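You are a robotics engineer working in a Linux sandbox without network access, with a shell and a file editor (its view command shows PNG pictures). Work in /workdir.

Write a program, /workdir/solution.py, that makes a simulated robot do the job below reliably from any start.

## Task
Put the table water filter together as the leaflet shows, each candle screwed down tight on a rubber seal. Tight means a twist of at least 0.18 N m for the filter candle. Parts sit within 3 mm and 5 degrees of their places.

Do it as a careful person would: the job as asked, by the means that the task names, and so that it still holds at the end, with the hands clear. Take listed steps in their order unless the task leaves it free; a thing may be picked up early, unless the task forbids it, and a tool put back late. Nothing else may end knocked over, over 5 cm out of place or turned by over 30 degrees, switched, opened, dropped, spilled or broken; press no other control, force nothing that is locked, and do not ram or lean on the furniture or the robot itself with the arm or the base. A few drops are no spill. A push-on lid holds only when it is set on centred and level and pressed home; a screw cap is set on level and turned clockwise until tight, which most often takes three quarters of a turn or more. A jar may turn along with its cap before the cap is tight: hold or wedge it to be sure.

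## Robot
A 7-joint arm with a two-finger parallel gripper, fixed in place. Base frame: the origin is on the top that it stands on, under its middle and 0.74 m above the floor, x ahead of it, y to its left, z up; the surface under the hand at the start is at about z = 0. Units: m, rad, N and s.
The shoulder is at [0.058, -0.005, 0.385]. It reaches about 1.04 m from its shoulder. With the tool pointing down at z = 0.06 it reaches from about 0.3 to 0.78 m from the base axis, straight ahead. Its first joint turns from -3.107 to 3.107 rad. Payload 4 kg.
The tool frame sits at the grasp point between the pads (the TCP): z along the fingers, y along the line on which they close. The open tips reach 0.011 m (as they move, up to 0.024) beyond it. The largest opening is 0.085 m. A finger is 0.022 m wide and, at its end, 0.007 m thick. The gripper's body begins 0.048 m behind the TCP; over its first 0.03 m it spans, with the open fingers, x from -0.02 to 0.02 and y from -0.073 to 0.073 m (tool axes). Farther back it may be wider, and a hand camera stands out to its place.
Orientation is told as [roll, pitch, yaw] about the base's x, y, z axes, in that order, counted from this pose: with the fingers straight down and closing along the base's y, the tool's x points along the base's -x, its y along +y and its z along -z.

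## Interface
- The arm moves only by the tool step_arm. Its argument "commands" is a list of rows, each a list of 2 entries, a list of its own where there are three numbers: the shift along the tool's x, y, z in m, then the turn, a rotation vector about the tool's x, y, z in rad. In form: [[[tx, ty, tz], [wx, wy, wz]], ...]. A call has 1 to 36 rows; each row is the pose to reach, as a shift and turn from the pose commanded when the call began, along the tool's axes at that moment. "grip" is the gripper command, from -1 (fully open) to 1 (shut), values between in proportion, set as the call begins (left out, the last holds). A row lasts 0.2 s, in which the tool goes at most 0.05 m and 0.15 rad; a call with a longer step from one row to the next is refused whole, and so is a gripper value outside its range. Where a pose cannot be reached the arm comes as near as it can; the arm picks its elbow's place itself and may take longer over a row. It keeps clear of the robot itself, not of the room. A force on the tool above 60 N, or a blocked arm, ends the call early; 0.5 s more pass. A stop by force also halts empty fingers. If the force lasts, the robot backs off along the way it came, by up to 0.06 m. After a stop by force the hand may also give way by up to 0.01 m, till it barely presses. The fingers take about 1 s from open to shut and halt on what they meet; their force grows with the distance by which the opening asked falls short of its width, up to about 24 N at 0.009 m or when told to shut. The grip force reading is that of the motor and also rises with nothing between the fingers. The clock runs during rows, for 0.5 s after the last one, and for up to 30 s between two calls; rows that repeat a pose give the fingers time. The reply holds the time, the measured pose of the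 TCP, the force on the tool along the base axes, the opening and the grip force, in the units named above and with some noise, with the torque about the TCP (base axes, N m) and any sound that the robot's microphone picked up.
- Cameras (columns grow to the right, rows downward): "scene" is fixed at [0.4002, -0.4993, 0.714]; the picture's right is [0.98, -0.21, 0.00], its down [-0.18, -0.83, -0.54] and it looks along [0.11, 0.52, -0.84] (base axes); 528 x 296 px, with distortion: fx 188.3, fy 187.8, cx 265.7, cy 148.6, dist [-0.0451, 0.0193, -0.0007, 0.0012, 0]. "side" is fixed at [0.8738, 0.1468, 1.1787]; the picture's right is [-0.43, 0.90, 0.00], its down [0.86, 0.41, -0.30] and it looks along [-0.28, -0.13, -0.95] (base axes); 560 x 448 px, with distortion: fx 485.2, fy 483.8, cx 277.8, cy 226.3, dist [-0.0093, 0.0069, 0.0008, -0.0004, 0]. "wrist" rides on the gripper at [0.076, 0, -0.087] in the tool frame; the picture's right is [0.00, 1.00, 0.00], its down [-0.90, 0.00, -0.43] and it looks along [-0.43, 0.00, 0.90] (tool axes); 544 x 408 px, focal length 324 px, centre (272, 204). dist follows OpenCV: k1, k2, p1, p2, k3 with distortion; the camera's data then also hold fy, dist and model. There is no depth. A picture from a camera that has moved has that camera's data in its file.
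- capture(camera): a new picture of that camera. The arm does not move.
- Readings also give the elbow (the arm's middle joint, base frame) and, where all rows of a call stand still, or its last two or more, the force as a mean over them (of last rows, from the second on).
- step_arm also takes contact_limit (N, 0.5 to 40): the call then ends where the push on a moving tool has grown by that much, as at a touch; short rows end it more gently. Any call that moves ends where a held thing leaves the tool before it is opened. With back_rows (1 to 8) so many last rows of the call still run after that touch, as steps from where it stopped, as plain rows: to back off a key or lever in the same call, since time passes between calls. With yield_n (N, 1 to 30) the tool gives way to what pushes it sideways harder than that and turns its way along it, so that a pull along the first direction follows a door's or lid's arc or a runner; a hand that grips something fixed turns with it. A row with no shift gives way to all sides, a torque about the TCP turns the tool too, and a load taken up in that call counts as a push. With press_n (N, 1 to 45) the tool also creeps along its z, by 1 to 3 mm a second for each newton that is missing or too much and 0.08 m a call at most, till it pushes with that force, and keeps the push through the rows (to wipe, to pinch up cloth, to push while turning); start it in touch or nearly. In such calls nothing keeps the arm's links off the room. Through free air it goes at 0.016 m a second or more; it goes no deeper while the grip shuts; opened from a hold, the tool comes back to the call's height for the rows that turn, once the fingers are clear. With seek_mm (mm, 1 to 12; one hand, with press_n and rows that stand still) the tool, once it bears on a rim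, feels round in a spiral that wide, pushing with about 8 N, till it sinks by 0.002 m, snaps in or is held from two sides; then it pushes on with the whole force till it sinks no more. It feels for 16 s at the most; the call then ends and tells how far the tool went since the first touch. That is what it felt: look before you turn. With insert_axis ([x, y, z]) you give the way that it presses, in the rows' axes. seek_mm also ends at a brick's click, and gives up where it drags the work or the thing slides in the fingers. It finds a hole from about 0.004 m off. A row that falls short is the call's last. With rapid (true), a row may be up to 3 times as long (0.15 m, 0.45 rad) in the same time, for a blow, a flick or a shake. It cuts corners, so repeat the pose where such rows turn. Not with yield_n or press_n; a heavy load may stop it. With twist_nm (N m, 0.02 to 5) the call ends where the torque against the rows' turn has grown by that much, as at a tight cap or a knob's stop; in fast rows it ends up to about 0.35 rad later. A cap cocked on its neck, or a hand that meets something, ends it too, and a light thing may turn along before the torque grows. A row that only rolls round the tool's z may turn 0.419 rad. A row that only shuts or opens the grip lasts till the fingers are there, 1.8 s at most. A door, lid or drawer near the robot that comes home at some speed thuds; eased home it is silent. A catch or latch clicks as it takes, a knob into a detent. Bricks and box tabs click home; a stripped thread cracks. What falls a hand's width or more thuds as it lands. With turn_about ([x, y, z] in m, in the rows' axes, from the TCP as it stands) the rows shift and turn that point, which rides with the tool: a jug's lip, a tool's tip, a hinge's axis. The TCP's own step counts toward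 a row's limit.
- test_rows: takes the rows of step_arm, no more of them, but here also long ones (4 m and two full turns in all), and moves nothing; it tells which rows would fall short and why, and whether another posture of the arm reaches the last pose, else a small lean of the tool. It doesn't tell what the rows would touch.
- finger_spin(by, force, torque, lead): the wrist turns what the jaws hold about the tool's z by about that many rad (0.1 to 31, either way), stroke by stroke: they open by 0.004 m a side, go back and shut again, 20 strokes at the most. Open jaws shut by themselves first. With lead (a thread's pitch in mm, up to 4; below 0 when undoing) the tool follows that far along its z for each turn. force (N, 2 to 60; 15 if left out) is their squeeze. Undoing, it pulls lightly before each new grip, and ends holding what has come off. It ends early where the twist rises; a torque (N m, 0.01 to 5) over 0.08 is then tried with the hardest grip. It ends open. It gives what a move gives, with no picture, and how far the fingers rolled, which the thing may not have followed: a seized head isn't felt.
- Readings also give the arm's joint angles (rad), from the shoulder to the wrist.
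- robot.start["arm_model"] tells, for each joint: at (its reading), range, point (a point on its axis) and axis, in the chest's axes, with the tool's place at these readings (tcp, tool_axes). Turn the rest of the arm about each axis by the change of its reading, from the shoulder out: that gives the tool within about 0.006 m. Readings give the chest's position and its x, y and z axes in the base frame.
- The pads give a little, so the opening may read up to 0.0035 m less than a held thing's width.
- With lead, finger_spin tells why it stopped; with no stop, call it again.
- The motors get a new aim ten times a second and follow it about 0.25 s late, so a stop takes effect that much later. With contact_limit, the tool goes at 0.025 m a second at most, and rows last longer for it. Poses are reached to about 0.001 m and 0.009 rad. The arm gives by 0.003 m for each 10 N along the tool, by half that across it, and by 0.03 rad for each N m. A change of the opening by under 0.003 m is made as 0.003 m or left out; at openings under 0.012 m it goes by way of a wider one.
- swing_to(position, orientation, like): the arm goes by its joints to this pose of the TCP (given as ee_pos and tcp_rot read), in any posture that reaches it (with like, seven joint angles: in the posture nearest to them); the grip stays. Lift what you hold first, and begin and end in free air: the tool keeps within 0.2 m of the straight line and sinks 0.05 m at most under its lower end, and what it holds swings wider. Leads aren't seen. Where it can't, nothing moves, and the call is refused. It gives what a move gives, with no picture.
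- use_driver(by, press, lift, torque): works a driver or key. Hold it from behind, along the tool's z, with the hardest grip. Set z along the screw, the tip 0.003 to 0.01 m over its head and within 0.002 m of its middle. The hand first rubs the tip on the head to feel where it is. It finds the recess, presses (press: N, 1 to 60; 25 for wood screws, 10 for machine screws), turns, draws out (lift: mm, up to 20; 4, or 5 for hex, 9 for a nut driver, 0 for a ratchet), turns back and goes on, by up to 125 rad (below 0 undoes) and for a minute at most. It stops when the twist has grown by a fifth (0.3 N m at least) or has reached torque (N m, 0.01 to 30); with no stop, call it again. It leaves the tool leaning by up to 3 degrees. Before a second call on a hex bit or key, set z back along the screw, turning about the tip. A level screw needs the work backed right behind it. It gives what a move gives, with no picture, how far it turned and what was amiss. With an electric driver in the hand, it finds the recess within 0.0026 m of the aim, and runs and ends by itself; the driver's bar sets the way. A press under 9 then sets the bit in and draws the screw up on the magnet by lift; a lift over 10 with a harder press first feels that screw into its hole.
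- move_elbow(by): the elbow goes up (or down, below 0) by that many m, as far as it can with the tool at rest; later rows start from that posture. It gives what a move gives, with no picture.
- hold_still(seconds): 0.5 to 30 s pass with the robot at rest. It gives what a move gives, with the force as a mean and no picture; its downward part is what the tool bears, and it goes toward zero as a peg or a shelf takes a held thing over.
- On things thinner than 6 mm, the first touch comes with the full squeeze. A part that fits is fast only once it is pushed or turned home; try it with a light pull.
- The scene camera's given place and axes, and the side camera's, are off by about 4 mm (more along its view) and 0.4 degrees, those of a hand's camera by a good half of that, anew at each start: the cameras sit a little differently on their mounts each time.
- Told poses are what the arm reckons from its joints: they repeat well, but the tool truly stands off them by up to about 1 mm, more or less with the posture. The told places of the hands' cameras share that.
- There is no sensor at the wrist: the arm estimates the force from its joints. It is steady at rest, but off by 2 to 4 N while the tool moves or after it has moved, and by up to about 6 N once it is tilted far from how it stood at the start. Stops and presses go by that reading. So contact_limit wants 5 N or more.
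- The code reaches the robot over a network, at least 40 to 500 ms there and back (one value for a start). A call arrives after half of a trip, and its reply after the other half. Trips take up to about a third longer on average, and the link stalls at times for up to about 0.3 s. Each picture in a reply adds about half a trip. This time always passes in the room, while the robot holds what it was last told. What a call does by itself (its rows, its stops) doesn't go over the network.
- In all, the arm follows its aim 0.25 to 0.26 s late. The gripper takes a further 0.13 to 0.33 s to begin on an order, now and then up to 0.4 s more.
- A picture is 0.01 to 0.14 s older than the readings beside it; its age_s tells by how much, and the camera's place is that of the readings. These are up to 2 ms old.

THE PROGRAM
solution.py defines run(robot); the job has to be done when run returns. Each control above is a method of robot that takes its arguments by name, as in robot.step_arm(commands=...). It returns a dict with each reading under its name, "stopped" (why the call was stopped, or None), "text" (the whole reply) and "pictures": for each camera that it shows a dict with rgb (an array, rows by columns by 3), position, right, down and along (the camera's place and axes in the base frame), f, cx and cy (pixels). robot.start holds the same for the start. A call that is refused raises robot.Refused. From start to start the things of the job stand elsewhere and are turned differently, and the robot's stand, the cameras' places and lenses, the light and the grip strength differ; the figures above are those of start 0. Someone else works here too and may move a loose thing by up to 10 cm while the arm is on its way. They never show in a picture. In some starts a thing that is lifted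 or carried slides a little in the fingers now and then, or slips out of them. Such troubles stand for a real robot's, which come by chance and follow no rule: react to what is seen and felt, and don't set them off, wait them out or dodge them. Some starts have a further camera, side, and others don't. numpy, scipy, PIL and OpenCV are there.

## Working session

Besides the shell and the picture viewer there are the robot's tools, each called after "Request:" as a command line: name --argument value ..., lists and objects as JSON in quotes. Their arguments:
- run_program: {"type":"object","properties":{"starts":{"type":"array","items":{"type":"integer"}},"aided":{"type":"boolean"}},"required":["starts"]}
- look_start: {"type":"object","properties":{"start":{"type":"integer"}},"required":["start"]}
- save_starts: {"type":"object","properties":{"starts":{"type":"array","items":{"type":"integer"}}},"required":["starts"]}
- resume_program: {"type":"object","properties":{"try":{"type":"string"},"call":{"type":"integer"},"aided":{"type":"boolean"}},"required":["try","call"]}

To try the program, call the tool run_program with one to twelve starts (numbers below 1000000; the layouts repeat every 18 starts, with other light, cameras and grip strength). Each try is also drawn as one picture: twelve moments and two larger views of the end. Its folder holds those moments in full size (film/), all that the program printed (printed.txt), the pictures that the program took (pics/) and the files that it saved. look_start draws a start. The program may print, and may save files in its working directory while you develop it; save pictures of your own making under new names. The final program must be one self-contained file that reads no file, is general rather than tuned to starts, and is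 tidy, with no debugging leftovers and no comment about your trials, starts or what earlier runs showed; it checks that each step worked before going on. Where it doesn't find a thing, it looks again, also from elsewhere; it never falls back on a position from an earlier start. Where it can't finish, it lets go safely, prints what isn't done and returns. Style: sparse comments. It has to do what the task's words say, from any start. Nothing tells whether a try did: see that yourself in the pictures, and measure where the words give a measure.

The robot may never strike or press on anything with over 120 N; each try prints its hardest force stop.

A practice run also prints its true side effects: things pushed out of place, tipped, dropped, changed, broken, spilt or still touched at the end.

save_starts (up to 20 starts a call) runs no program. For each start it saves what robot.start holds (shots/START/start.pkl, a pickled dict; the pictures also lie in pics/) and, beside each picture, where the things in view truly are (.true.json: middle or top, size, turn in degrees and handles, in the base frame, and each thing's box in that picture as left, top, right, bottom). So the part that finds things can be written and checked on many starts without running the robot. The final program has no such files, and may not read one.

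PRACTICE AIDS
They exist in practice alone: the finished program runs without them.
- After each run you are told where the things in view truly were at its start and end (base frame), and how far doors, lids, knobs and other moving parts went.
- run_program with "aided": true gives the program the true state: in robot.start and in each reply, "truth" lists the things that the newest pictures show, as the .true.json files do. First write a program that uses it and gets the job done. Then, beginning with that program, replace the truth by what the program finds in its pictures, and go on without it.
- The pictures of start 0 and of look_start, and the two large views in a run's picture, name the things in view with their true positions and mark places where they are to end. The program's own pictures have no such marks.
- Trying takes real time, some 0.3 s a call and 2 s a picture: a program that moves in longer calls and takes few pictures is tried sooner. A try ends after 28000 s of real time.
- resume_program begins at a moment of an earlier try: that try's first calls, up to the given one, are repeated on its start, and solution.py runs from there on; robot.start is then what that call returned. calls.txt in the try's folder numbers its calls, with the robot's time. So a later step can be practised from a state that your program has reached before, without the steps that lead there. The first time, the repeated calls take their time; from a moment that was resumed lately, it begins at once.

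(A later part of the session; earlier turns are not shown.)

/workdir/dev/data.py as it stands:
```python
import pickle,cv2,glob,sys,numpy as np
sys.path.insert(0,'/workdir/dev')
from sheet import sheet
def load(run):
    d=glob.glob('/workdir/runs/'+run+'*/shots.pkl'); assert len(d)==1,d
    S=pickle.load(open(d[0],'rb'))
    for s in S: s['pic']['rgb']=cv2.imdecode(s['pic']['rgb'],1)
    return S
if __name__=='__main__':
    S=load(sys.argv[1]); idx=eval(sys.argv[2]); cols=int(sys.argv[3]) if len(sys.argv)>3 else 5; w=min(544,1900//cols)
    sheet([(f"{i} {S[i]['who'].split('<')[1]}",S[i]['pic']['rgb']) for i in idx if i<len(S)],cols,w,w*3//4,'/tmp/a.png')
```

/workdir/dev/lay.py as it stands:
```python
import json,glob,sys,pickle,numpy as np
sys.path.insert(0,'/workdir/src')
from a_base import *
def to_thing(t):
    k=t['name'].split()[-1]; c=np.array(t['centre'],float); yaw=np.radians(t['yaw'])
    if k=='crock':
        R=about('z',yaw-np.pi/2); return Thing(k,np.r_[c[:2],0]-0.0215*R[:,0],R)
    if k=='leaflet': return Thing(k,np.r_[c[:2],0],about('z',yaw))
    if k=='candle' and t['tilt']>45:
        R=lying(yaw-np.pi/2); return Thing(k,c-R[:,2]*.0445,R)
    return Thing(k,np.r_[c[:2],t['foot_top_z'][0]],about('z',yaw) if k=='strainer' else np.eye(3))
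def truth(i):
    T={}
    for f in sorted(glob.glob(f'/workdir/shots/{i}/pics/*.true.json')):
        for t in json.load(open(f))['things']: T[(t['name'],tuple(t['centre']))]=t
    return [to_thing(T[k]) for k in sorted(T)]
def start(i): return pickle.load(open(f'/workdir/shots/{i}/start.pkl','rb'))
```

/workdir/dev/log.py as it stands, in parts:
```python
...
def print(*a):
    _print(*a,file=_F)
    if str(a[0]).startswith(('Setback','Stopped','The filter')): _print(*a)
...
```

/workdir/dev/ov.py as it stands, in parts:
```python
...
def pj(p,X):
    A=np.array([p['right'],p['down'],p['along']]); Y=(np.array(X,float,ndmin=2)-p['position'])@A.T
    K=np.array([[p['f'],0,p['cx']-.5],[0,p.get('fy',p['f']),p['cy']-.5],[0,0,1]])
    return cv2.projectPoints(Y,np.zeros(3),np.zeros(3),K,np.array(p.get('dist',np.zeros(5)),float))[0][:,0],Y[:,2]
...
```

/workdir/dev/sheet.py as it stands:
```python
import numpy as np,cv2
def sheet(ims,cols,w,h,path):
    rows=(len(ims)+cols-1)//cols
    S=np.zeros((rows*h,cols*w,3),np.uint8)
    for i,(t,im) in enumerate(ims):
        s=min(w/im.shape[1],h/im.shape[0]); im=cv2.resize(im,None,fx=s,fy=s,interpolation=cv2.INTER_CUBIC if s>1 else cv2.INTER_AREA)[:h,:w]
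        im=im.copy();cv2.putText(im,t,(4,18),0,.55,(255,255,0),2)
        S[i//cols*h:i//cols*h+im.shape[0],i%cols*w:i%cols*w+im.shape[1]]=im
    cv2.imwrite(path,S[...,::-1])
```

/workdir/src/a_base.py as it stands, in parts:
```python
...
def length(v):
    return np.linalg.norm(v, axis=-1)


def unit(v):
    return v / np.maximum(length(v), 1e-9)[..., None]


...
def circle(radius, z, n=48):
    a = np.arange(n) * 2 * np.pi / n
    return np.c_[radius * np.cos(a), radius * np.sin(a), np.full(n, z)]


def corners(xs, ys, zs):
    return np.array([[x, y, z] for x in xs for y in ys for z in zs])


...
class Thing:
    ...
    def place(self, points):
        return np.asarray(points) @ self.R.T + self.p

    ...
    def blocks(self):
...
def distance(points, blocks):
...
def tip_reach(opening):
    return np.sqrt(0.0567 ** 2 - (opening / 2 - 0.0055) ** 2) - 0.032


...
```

View /tmp/a.png

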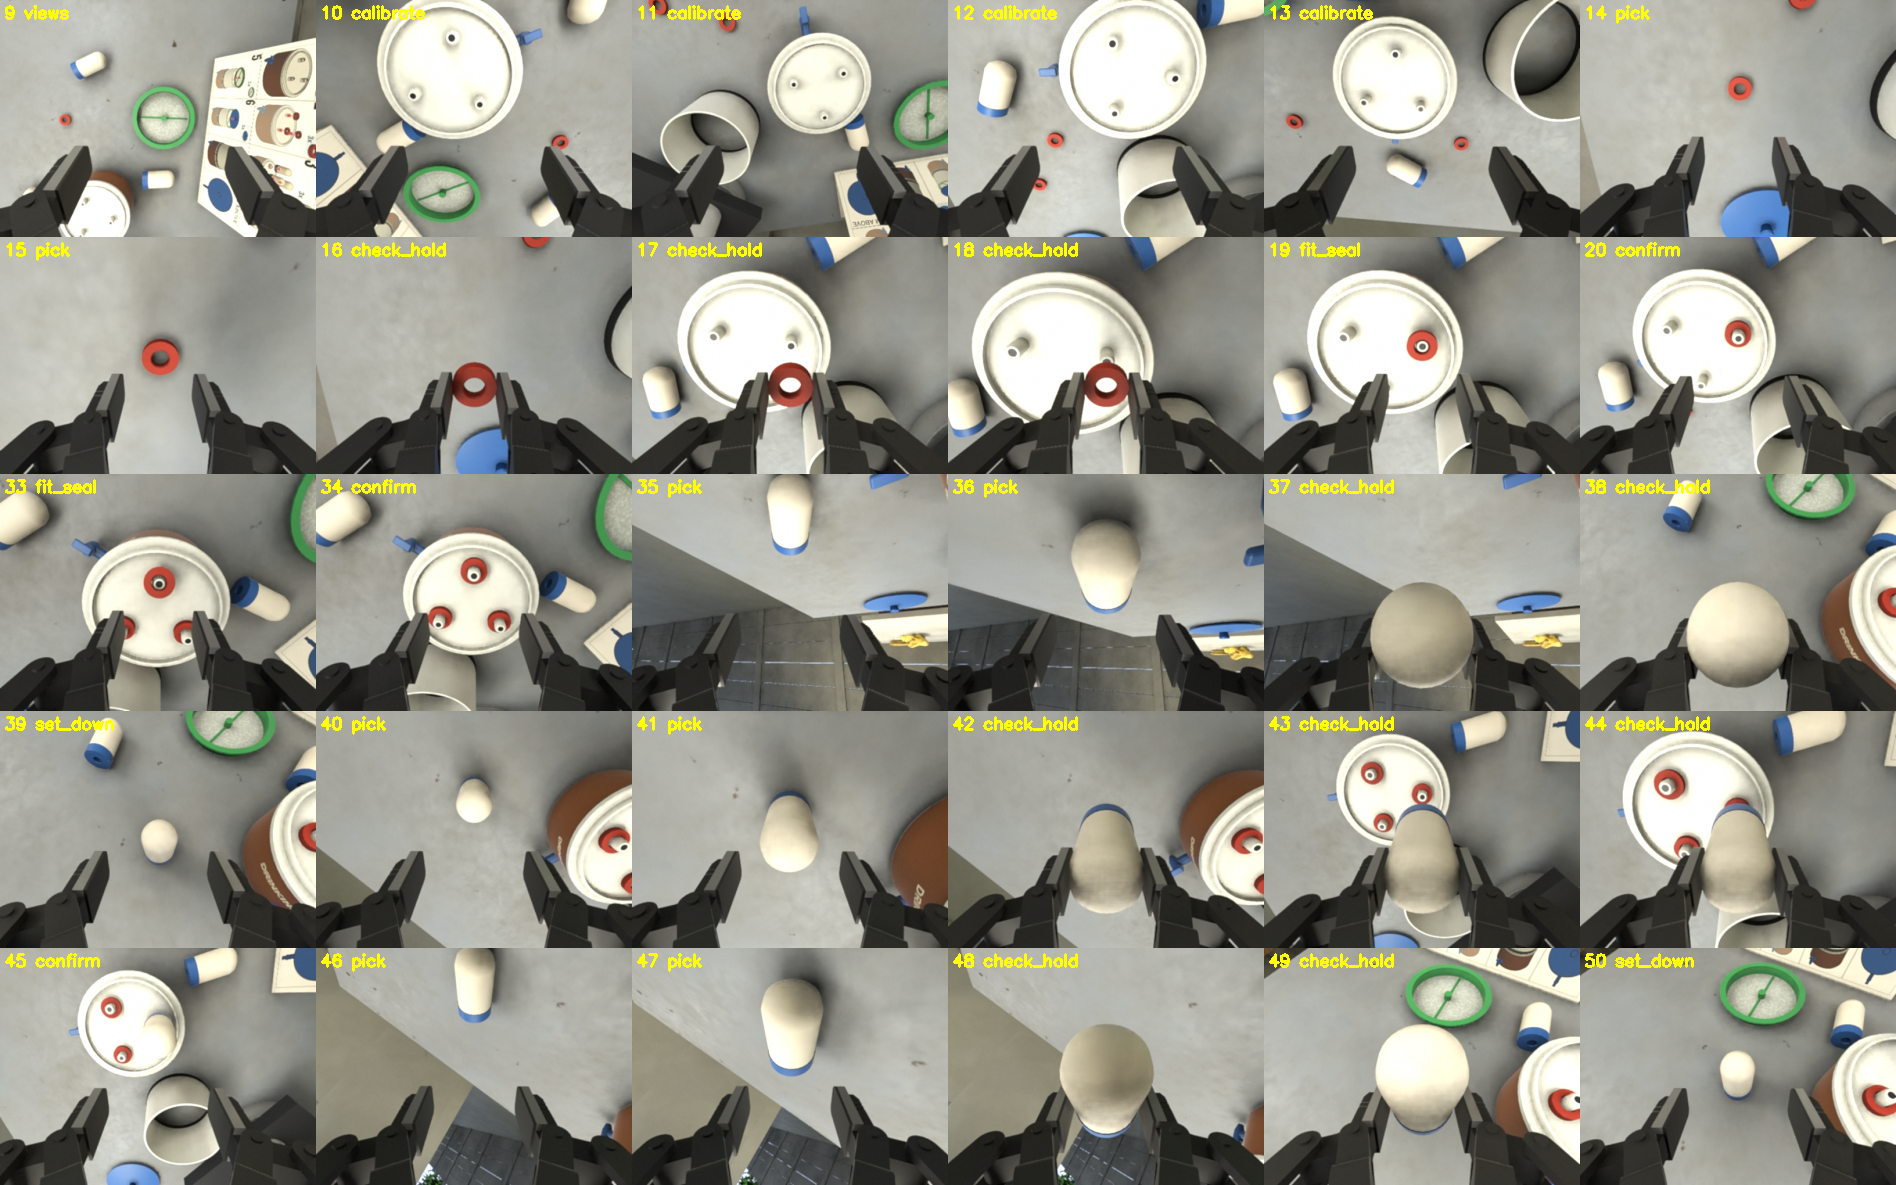

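```bash
cd /workdir && python3 dev/data.py 013_start0 "[54,55,56,59,60,65]+list(range(66,86))" 6
```

```text
(no output)
```

View /tmp/a.png

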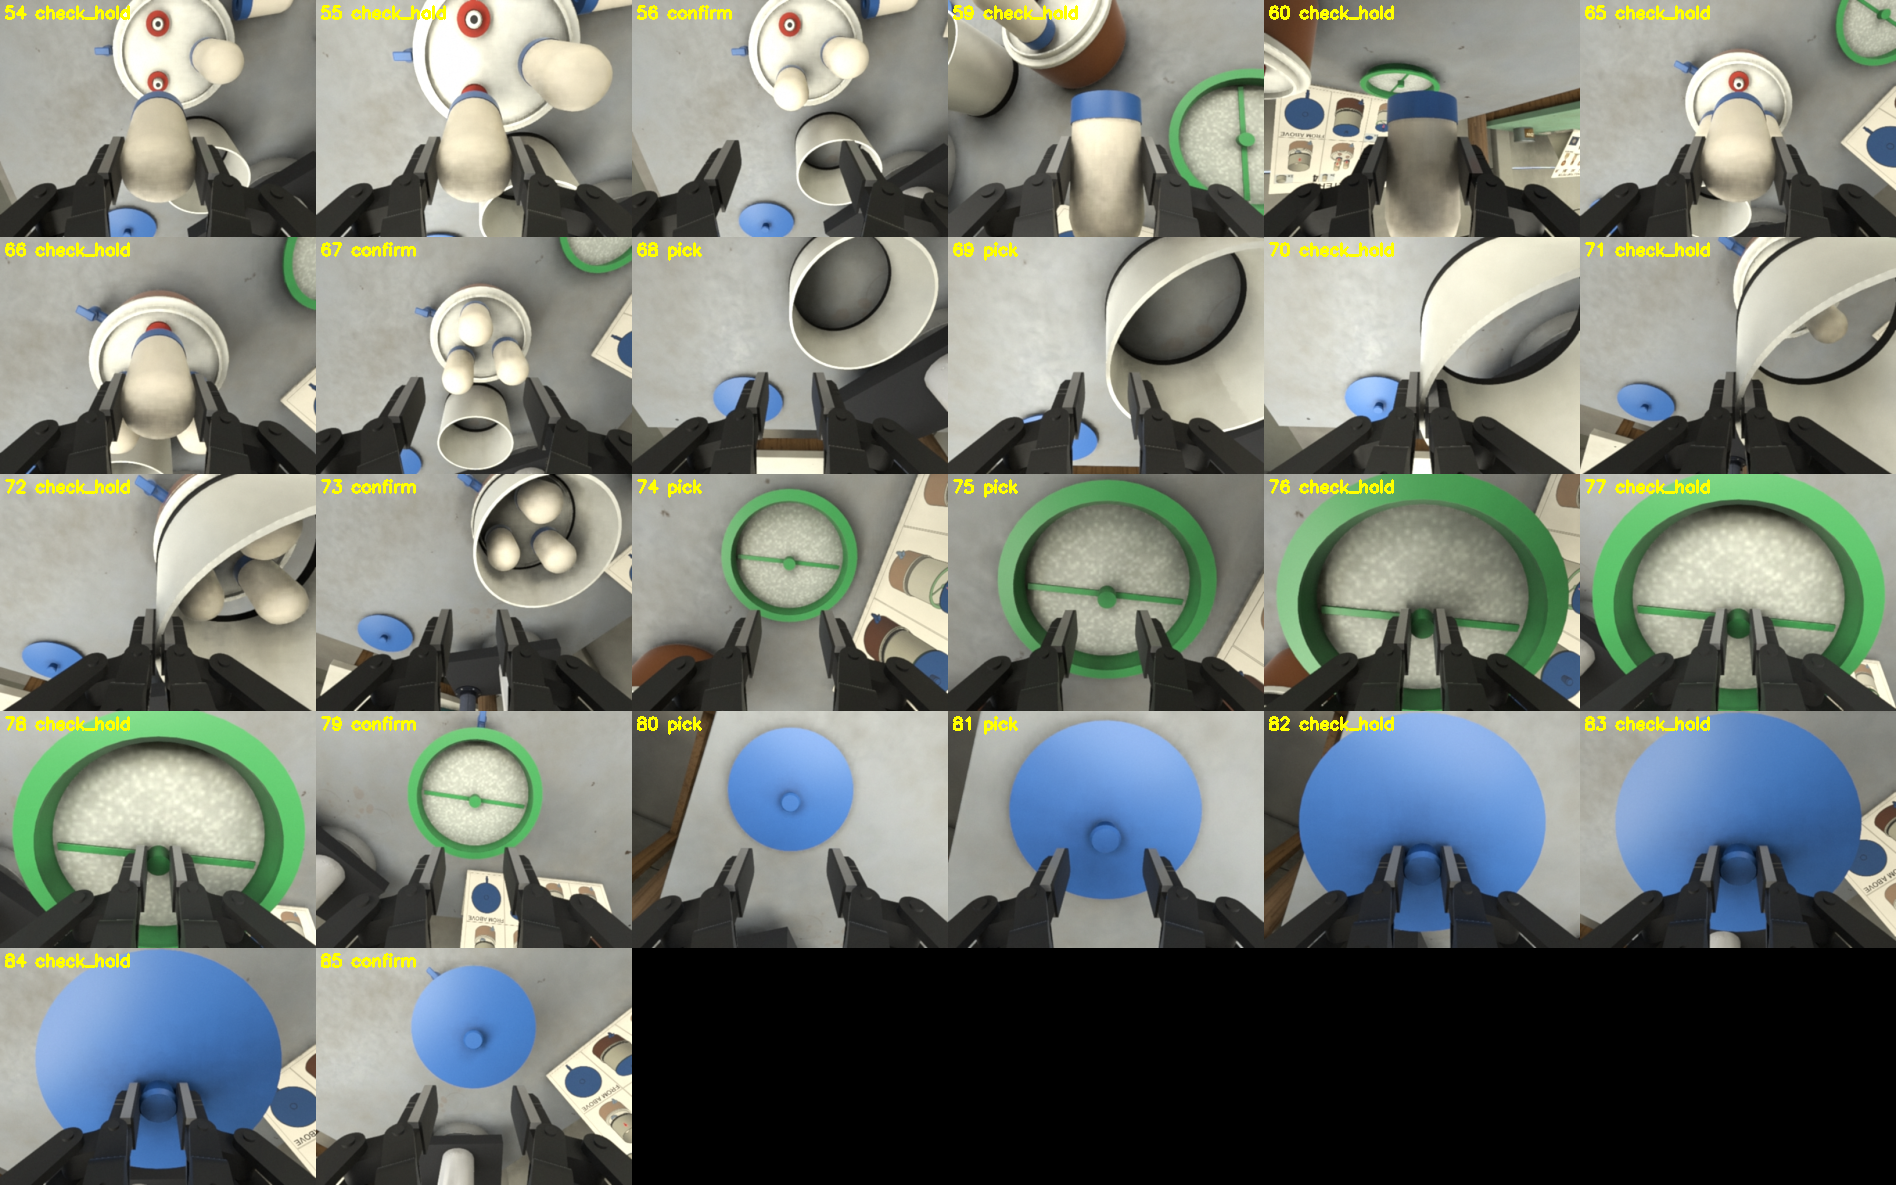

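```bash
cd /workdir && cat > dev/db.py <<'E'
import sys,glob,pickle,numpy as np,cv2
sys.path.insert(0,'/workdir/dev'); sys.path.insert(0,'/workdir/src')
from data import load
from sheet import sheet
TOURS=sorted(d.split('/')[-2] for d in glob.glob('/workdir/runs/01[456]_*/shots.pkl'))
E
python3 - <<'E'
import sys; sys.path.insert(0,'dev')
from db import *
from lay import *
for r in TOURS:
    S=load(r); p=S[12]['pic']; s=S[12]
    print(r,len(S),p['rgb'].shape,round(p['f'],1),p['cx'],p['cy'],p.get('dist'),np.round(s['R'].T@(p['position']-s['p']),4),np.round(s['R'].T@p['along'],3))
    if r[-2:] in('22','28','30','35'):
        seen={}
        for i,s in enumerate(S):
            for t in s['truth']:
                seen.setdefault((t['name'],tuple(t['centre'])),[]).append(i)
        for k,v in seen.items():
            if 'candle' in k[0] or 'strainer' in k[0]: print('    ',k,v)
print(S[12]['pic'].keys(), S[12]['truth'][0])
E
```

```text
014_start19 27 (408, 544, 3) 323.9 272.0 204.0 None [ 0.0756  0.0002 -0.0867] [-0.43   0.001  0.903]
014_start27 29 (408, 544, 3) 323.9 272.0 204.0 None [ 0.0757  0.0003 -0.0868] [-0.431  0.     0.902]
014_start29 29 (408, 544, 3) 323.9 272.0 204.0 None [ 0.0753  0.0001 -0.0867] [-0.43  -0.     0.903]
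015_start18 29 (408, 544, 3) 323.9 272.0 204.0 None [ 0.0757 -0.0001 -0.0864] [-0.431  0.     0.902]
015_start20 29 (408, 544, 3) 323.9 272.0 204.0 None [ 0.0759 -0.0002 -0.0867] [-0.43   0.001  0.903]
015_start21 29 (408, 544, 3) 323.9 272.0 204.0 None [ 0.0759  0.0002 -0.0866] [-0.429 -0.001  0.903]
015_start22 29 (408, 544, 3) 323.9 272.0 204.0 None [ 0.0758  0.0003 -0.087 ] [-0.431 -0.     0.903]
     ('silt strainer', (0.782, -0.337, 0.011)) [0, 1, 2, 3, 4, 5, 6, 7, 8, 9, 10, 11, 12, 13, 14, 15, 16, 17, 18, 19, 20, 21, 22, 23, 24, 25]
     ('filter candle', (0.471, 0.1, 0.023)) [0, 1, 2, 3, 4, 5, 6, 7, 8, 9, 10, 11, 12, 13, 14, 15, 16, 17, 18, 19, 20, 21, 22, 23, 24, 25, 26, 27, 28]
     ('filter candle', (0.808, -0.098, 0.023)) [0, 1, 2, 3, 4, 5, 6, 7, 8, 9, 10, 11, 12, 13, 14, 15, 16, 17, 18, 19, 20, 21, 22, 23, 24, 25, 26, 27, 28]
     ('filter candle', (0.661, 0.103, 0.023)) [0, 1, 2, 3, 4, 5, 6, 7, 8, 9, 10, 11, 12, 13, 14, 15, 16, 17, 18, 19, 20, 21, 22, 23, 24, 25, 26, 27, 28]
     ('silt strainer', (0.726, -0.314, 0.011)) [26]
     ('silt strainer', (0.709, -0.307, 0.011)) [27, 28]
015_start23 29 (408, 544, 3) 323.9 272.0 204.0 None [ 0.0753  0.0001 -0.0866] [-0.429 -0.002  0.903]
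015_start24 29 (408, 544, 3) 323.9 272.0 204.0 None [ 0.0757  0.0002 -0.0867] [-0.432 -0.002  0.902]
015_start25 29 (408, 544, 3) 323.9 272.0 204.0 None [ 0.0755 -0.0002 -0.0866] [-0.43   0.001  0.903]
015_start26 29 (408, 544, 3) 323.9 272.0 204.0 None [ 0.0756  0.0002 -0.0869] [-0.428  0.     0.904]
016_start28 29 (408, 544, 3) 323.9 272.0 204.0 None [ 0.0756  0.0002 -0.0869] [-0.429 -0.002  0.903]
     ('silt strainer', (0.543, -0.458, 0.011)) [0, 1, 2, 3, 4, 5, 6, 7, 8, 9, 10, 11, 12, 13, 14, 15, 16, 17, 18, 19, 20, 21, 22, 23, 24, 25, 26, 27, 28]
     ('filter candle', (0.818, -0.329, 0.023)) [0, 1, 2, 3, 4, 5, 6, 7, 8, 9, 10, 11, 12, 13, 14, 15, 16, 17, 18, 19, 20, 21, 22, 23, 24, 25, 26, 27, 28]
     ('filter candle', (0.694, -0.191, 0.023)) [0, 1, 2, 3, 4, 5, 6, 7, 8, 9, 10, 11, 12, 13, 14, 15, 16, 17, 18, 19, 20, 21, 22, 23, 24, 25, 26, 27, 28]
     ('filter candle', (0.657, -0.315, 0.023)) [0, 1, 2, 3, 4, 5, 6, 7, 8, 9, 10, 11, 12, 13, 14, 15, 16, 17, 18, 19, 20, 21]
     ('filter candle', (0.653, -0.379, 0.023)) [22]
     ('filter candle', (0.654, -0.378, 0.023)) [23, 24, 25, 26, 27, 28]
016_start30 29 (408, 544, 3) 323.9 272.0 204.0 None [ 0.0754  0.0001 -0.0865] [-0.431  0.002  0.902]
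     ('silt strainer', (0.618, -0.259, 0.011)) [0, 1, 2, 3, 4, 5, 6, 7, 8, 9, 10, 11, 12, 13, 14, 15, 16, 17, 18, 19, 20, 21, 22, 23, 24, 25, 26, 27, 28]
     ('filter candle', (0.711, -0.137, 0.023)) [0, 1, 2, 3, 4, 5, 6, 7, 8, 9, 10, 11, 12, 13, 14, 15, 16, 17]
     ('filter candle', (0.793, -0.014, 0.023)) [0, 1, 2, 3, 4, 5, 6, 7, 8, 9, 10, 11, 12, 13, 14, 15, 16, 17, 18, 19, 20, 21, 22, 23, 24, 25, 26, 27, 28]
     ('filter candle', (0.791, -0.352, 0.023)) [0, 1, 2, 3, 4, 5, 6, 7, 8, 9, 10, 11, 12, 13, 14, 15, 16, 17, 18, 19, 20, 21, 22, 23, 24, 25, 26, 27, 28]
     ('filter candle', (0.75, -0.179, 0.023)) [18]
     ('filter candle', (0.768, -0.199, 0.023)) [19, 20, 21, 22, 23, 24, 25, 26, 27, 28]
016_start31 29 (408, 544, 3) 323.9 272.0 204.0 None [ 0.0754  0.0003 -0.0864] [-0.429  0.001  0.903]
016_start32 29 (408, 544, 3) 323.9 272.0 204.0 None [ 0.0756  0.0002 -0.0867] [-0.428  0.001  0.904]
016_start33 29 (408, 544, 3) 323.9 272.0 204.0 None [ 0.0757  0.0001 -0.0867] [-0.428 -0.     0.904]
016_start34 29 (408, 544, 3) 323.9 272.0 204.0 None [ 0.0757 -0.0001 -0.0869] [-0.43  -0.     0.903]
016_start35 27 (408, 544, 3) 323.9 272.0 204.0 None [ 0.0758  0.0001 -0.0866] [-0.429 -0.001  0.903]
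     ('silt strainer', (0.682, 0.134, 0.011)) [0, 1, 2, 3, 4, 5, 6, 7, 8, 9, 10, 11, 12, 13, 14, 15, 16, 17, 18, 19, 20, 21, 22, 23, 24, 25, 26]
     ('filter candle', (0.34, 0.485, 0.023)) [0, 1, 2, 3, 4, 5, 6, 7, 8, 9, 10, 11, 12, 13, 14, 15, 16, 17, 18, 19, 20, 21, 22, 23, 24, 25, 26]
     ('filter candle', (0.863, 0.354, 0.023)) [0, 1, 2, 3, 4, 5, 6, 7, 8, 9, 10, 11, 12, 13, 14, 15, 16, 17]
     ('filter candle', (0.664, 0.325, 0.023)) [0, 1, 2, 3, 4, 5, 6, 7, 8, 9, 10, 11, 12, 13, 14, 15, 16, 17, 18, 19, 20, 21, 22, 23, 24, 25, 26]
     ('filter candle', (0.865, 0.351, 0.023)) [18]
     ('filter candle', (0.92, 0.285, 0.023)) [19, 20, 21, 22, 23, 24, 25, 26]
dict_keys(['position', 'right', 'down', 'along', 'f', 'cx', 'cy', 'age_s', 'rgb']) {'name': 'rubber seal', 'centre': [0.575, 0.492, 0.004], 'size': [0.032, 0.032, 0.008], 'yaw': -91.0, 'tilt': 0, 'foot_top_z': [0.0, 0.008]}
```

```bash
cd /workdir && cat > /tmp/c1.py <<'E'
import sys; sys.path.insert(0,'/workdir/dev')
from db import *
from lay import *
from ov import pj
import collections
def samp(p,X):
    u,d=pj(p,X); ok=(d>0.05)&(u[:,0]>2)&(u[:,0]<541)&(u[:,1]>2)&(u[:,1]<245)
    im=cv2.GaussianBlur(p['rgb'].astype(np.float32),(0,0),.8)
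    u=np.round(u[ok]).astype(int); return im[u[:,1],u[:,0]]
D=collections.defaultdict(list)
for r in TOURS+['013_start0']:
    S=load(r); wb=[]
    for s in S[:5]:
        im=s['pic']['rgb'][:250].reshape(-1,3).astype(float)+1; lg=np.log(im); uv=np.c_[lg[:,0]-lg[:,1],lg[:,2]-lg[:,1]]
        T=[to_thing(t) for t in s['truth']]; g=np.random.rand(3000,3)*[.5,.5,0]+[.25,-.15,0]
        g=g[distance(g,[b for t in T for b in t.blocks()])>.08]
        wb.append(samp(s['pic'],g))
    wb=np.vstack(wb); W=np.median(wb/wb[:,1:2],0); print(r,np.round(W,3),np.median(wb,0).round(), end=' ')
    flat=S[6]['pic']['rgb'].astype(np.float32); hp=(flat-cv2.GaussianBlur(flat,(0,0),2))[:200]; print('noise',np.round(1.48*np.median(np.abs(hp),(0,1)),2), 'chroma',np.round(1.48*np.median(np.abs(hp[...,0]-hp[...,2])),2))
    for s in S[:30]:
        p=s['pic']; T=[to_thing(t) for t in s['truth']]
        g=np.random.rand(300,3)*[.5,.5,0]+[.25,-.15,0]; g=g[distance(g,[b for t in T for b in t.blocks()])>.05]
        if p['along'][2]>-.8: continue
        tb=samp(p,g)
        if len(tb)<10: continue
        lev=np.median(tb.mean(1))
        def add(k,X):
            v=samp(p,X)/W
            if len(v): D[k].append(np.c_[v,np.full(len(v),lev)])
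        add('table',g[:20])
        for t in T:
            if t.kind=='seal' and p['position'][2]<.4: add('seal',t.place(circle(.012,.008,6)))
            if t.kind=='lid': add('lid',t.place(circle(.05,.012,8)))
            if t.kind=='strainer': add('green',t.place(circle(.0815,.021,8))); add('mesh',t.place(circle(.045,.004,7)))
            if t.kind=='candle' and not t.upright: add('cream',t.place([[0,y,z] for z in(.035,.05,.065) for y in(-.012,0,.012)])); add('base',t.place([[0,y,.004] for y in(-.012,.012)]))
            if t.kind=='crock':
                add('deck',t.place(circle(.02,.1,6))); d=unit((p['position']-t.p)*[1,1,0])
                if length((p['position']-t.p)[:2])>.25: add('brown',[t.p+d*.083+[0,0,.04]])
            if t.kind=='drum':
                d=unit((p['position']-t.p)*[1,1,0])
                if length((p['position']-t.p)[:2])>.2: add('wall',[t.p+d*.083+[0,0,z] for z in(.04,.08)]); add('inwall',[t.p-d*.08+[0,0,z] for z in(.09,)])
            if t.kind=='leaflet': add('paper',t.place([[x,-.094,.004] for x in np.linspace(-.2,.2,5)]))
pickle.dump({k:np.vstack(v) for k,v in D.items()},open('/tmp/col.pkl','wb'))
for k,v in D.items():
    v=np.vstack(v); r,g,b,l=v.T; s=r+g+b+30; q=lambda a:np.round(np.percentile(a,[3,15,50,85,97]),2)
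    print(f'{k:7s}',len(v),'r-g',q(3*(r-g)/s),'g-b',q(3*(g-b)/s),'L',q(np.log((r+g+b)/3/l)),'max',q(v[:,:3].max(1)).astype(int))
E
python3 /tmp/c1.py
```

```text
014_start19 [1.    1.    0.933] [139. 140. 131.] noise [1.59 1.59 1.58] chroma 0.96
014_start27 [1.043 1.    0.924] [135. 130. 121.] noise [1.6  1.61 1.61] chroma 1.02
014_start29 [1.052 1.    0.901] [133. 127. 115.] noise [0.88 0.87 0.88] chroma 0.65
015_start18 [0.956 1.    0.977] [157. 164. 160.] noise [1.   1.01 1.01] chroma 0.68
015_start20 [1.053 1.    0.918] [148. 141. 130.] noise [1.12 1.13 1.12] chroma 0.74
015_start21 [1.056 1.    0.976] [156. 148. 145.] noise [1.17 1.18 1.18] chroma 0.77
015_start22 [0.958 1.    0.981] [140. 147. 147.] noise [1.81 1.82 1.83] chroma 1.17
015_start23 [1.001 1.    0.958] [160. 160. 153.] noise [2.4 2.4 2.4] chroma 1.5
015_start24 [0.997 1.    0.931] [130. 131. 122.] noise [1.07 1.08 1.08] chroma 0.73
015_start25 [1.013 1.    0.93 ] [165. 164. 154.] noise [1.26 1.28 1.27] chroma 0.8
015_start26 [1.004 1.    0.968] [158. 157. 152.] noise [1.04 1.04 1.04] chroma 0.71
016_start28 [1.039 1.    0.923] [188. 181. 168.] noise [0.94 0.95 0.93] chroma 0.63
016_start30 [1.025 1.    0.932] [163. 159. 149.] noise [1.41 1.41 1.41] chroma 0.91
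016_start31 [0.987 1.    0.958] [148. 151. 147.] noise [2.31 2.32 2.32] chroma 1.45
016_start32 [1.012 1.    0.961] [138. 136. 131.] noise [2.02 2.02 2.02] chroma 1.28
016_start33 [1.001 1.    0.963] [133. 134. 131.] noise [0.91 0.92 0.91] chroma 0.64
016_start34 [0.991 1.    0.947] [129. 131. 123.] noise [0.95 0.96 0.96] chroma 0.63
016_start35 [1.017 1.    0.914] [114. 113. 105.] noise [1.31 1.32 1.31] chroma 0.84
013_start0 [1.    1.    0.952] [196. 196. 186.] noise [1.04 1.07 1.06] chroma 0.71
table   1915 r-g [-0.02 -0.01 -0.    0.01  0.03] g-b [-0.03 -0.02 -0.    0.01  0.06] L [-0.36 -0.07  0.01  0.07  0.38] max [ 96 123 145 178 213]
wall    109 r-g [-0.    0.    0.02  0.03  0.04] g-b [0.01 0.02 0.04 0.07 0.09] L [-0.53 -0.29  0.07  0.18  0.27] max [ 88 113 156 184 215]
cream   2093 r-g [-0.02  0.02  0.04  0.05  0.06] g-b [-0.    0.05  0.07  0.09  0.1 ] L [0.02 0.23 0.39 0.51 0.63] max [153 192 223 247 255]
paper   48 r-g [0.02 0.02 0.03 0.04 0.04] g-b [0.03 0.04 0.06 0.07 0.07] L [-0.5   0.1   0.24  0.37  0.43] max [ 85 143 178 200 207]
inwall  8 r-g [0.   0.01 0.01 0.02 0.02] g-b [0.03 0.04 0.05 0.08 0.08] L [-0.2   0.05  0.09  0.18  0.21] max [109 137 159 186 192]
lid     417 r-g [-0.36 -0.34 -0.27 -0.19 -0.17] g-b [-0.58 -0.55 -0.46 -0.35 -0.33] L [-0.44 -0.32 -0.16 -0.01  0.1 ] max [143 156 176 202 242]
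base    493 r-g [-0.35 -0.32 -0.26 -0.14  0.03] g-b [-0.57 -0.53 -0.46 -0.28  0.05] L [-1.14 -0.75 -0.38 -0.06  0.41] max [ 63  91 142 182 235]
green   505 r-g [-0.73 -0.71 -0.63 -0.48 -0.39] g-b [0.33 0.4  0.51 0.57 0.59] L [-0.54 -0.46 -0.36 -0.2  -0.09] max [114 126 139 158 179]
mesh    511 r-g [-0.46 -0.03 -0.01 -0.01 -0.  ] g-b [0.02 0.04 0.05 0.07 0.4 ] L [-0.42 -0.05  0.11  0.21  0.31] max [116 144 162 185 207]
deck    570 r-g [-0.03 -0.    0.01  0.01  0.01] g-b [-0.05  0.    0.03  0.04  0.04] L [0.29 0.37 0.43 0.62 0.7 ] max [195 208 223 254 267]
seal    719 r-g [0.03 0.79 0.95 1.05 1.11] g-b [0.04 0.08 0.1  0.12 0.14] L [-0.74 -0.54 -0.38 -0.24 -0.  ] max [126 145 169 204 228]
brown   4 r-g [0.47 0.47 0.48 0.48 0.49] g-b [0.27 0.27 0.28 0.29 0.3 ] L [-1.2  -1.16 -1.05 -0.92 -0.88] max [67 70 77 83 86]
```

```bash
cd /workdir && cat > /tmp/m1.py <<'E'
import sys; sys.path.insert(0,'/workdir/dev')
from db import *
from lay import *
from ov import pj
S=load('013_start0'); ims=[]
for i in (0,14,17,42,69,72):
    s=S[i]; p=s['pic']; im=np.clip(255*(p['rgb']/255.)**.6,0,255).astype(np.uint8); h=s['width']/2; tip=tip_reach(s['width'])
    for k in(-1,1):
        for pts in (np.vstack([corners((-.011,.011),(h,h+.007),(tip,)),corners((-.011,.011),(h,h+.013),(tip-.038,))]),
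                    np.vstack([corners((-.0135,.0135),(h+.006,h+.02),(tip-.03,)),corners((-.019,.019),(h/2-.003,h/2+.055),(-.055,))])):
            u=pj(p,s['p']+(pts*[1,k,1])@s['R'].T)[0]
            cv2.polylines(im,[cv2.convexHull(np.round(u).astype(np.int32))],True,(255,0,0),1)
    ims.append((str(s['width']),im))
sheet(ims,3,544,408,'/tmp/a.png')
E
python3 /tmp/m1.py
```

```text
(no output)
```

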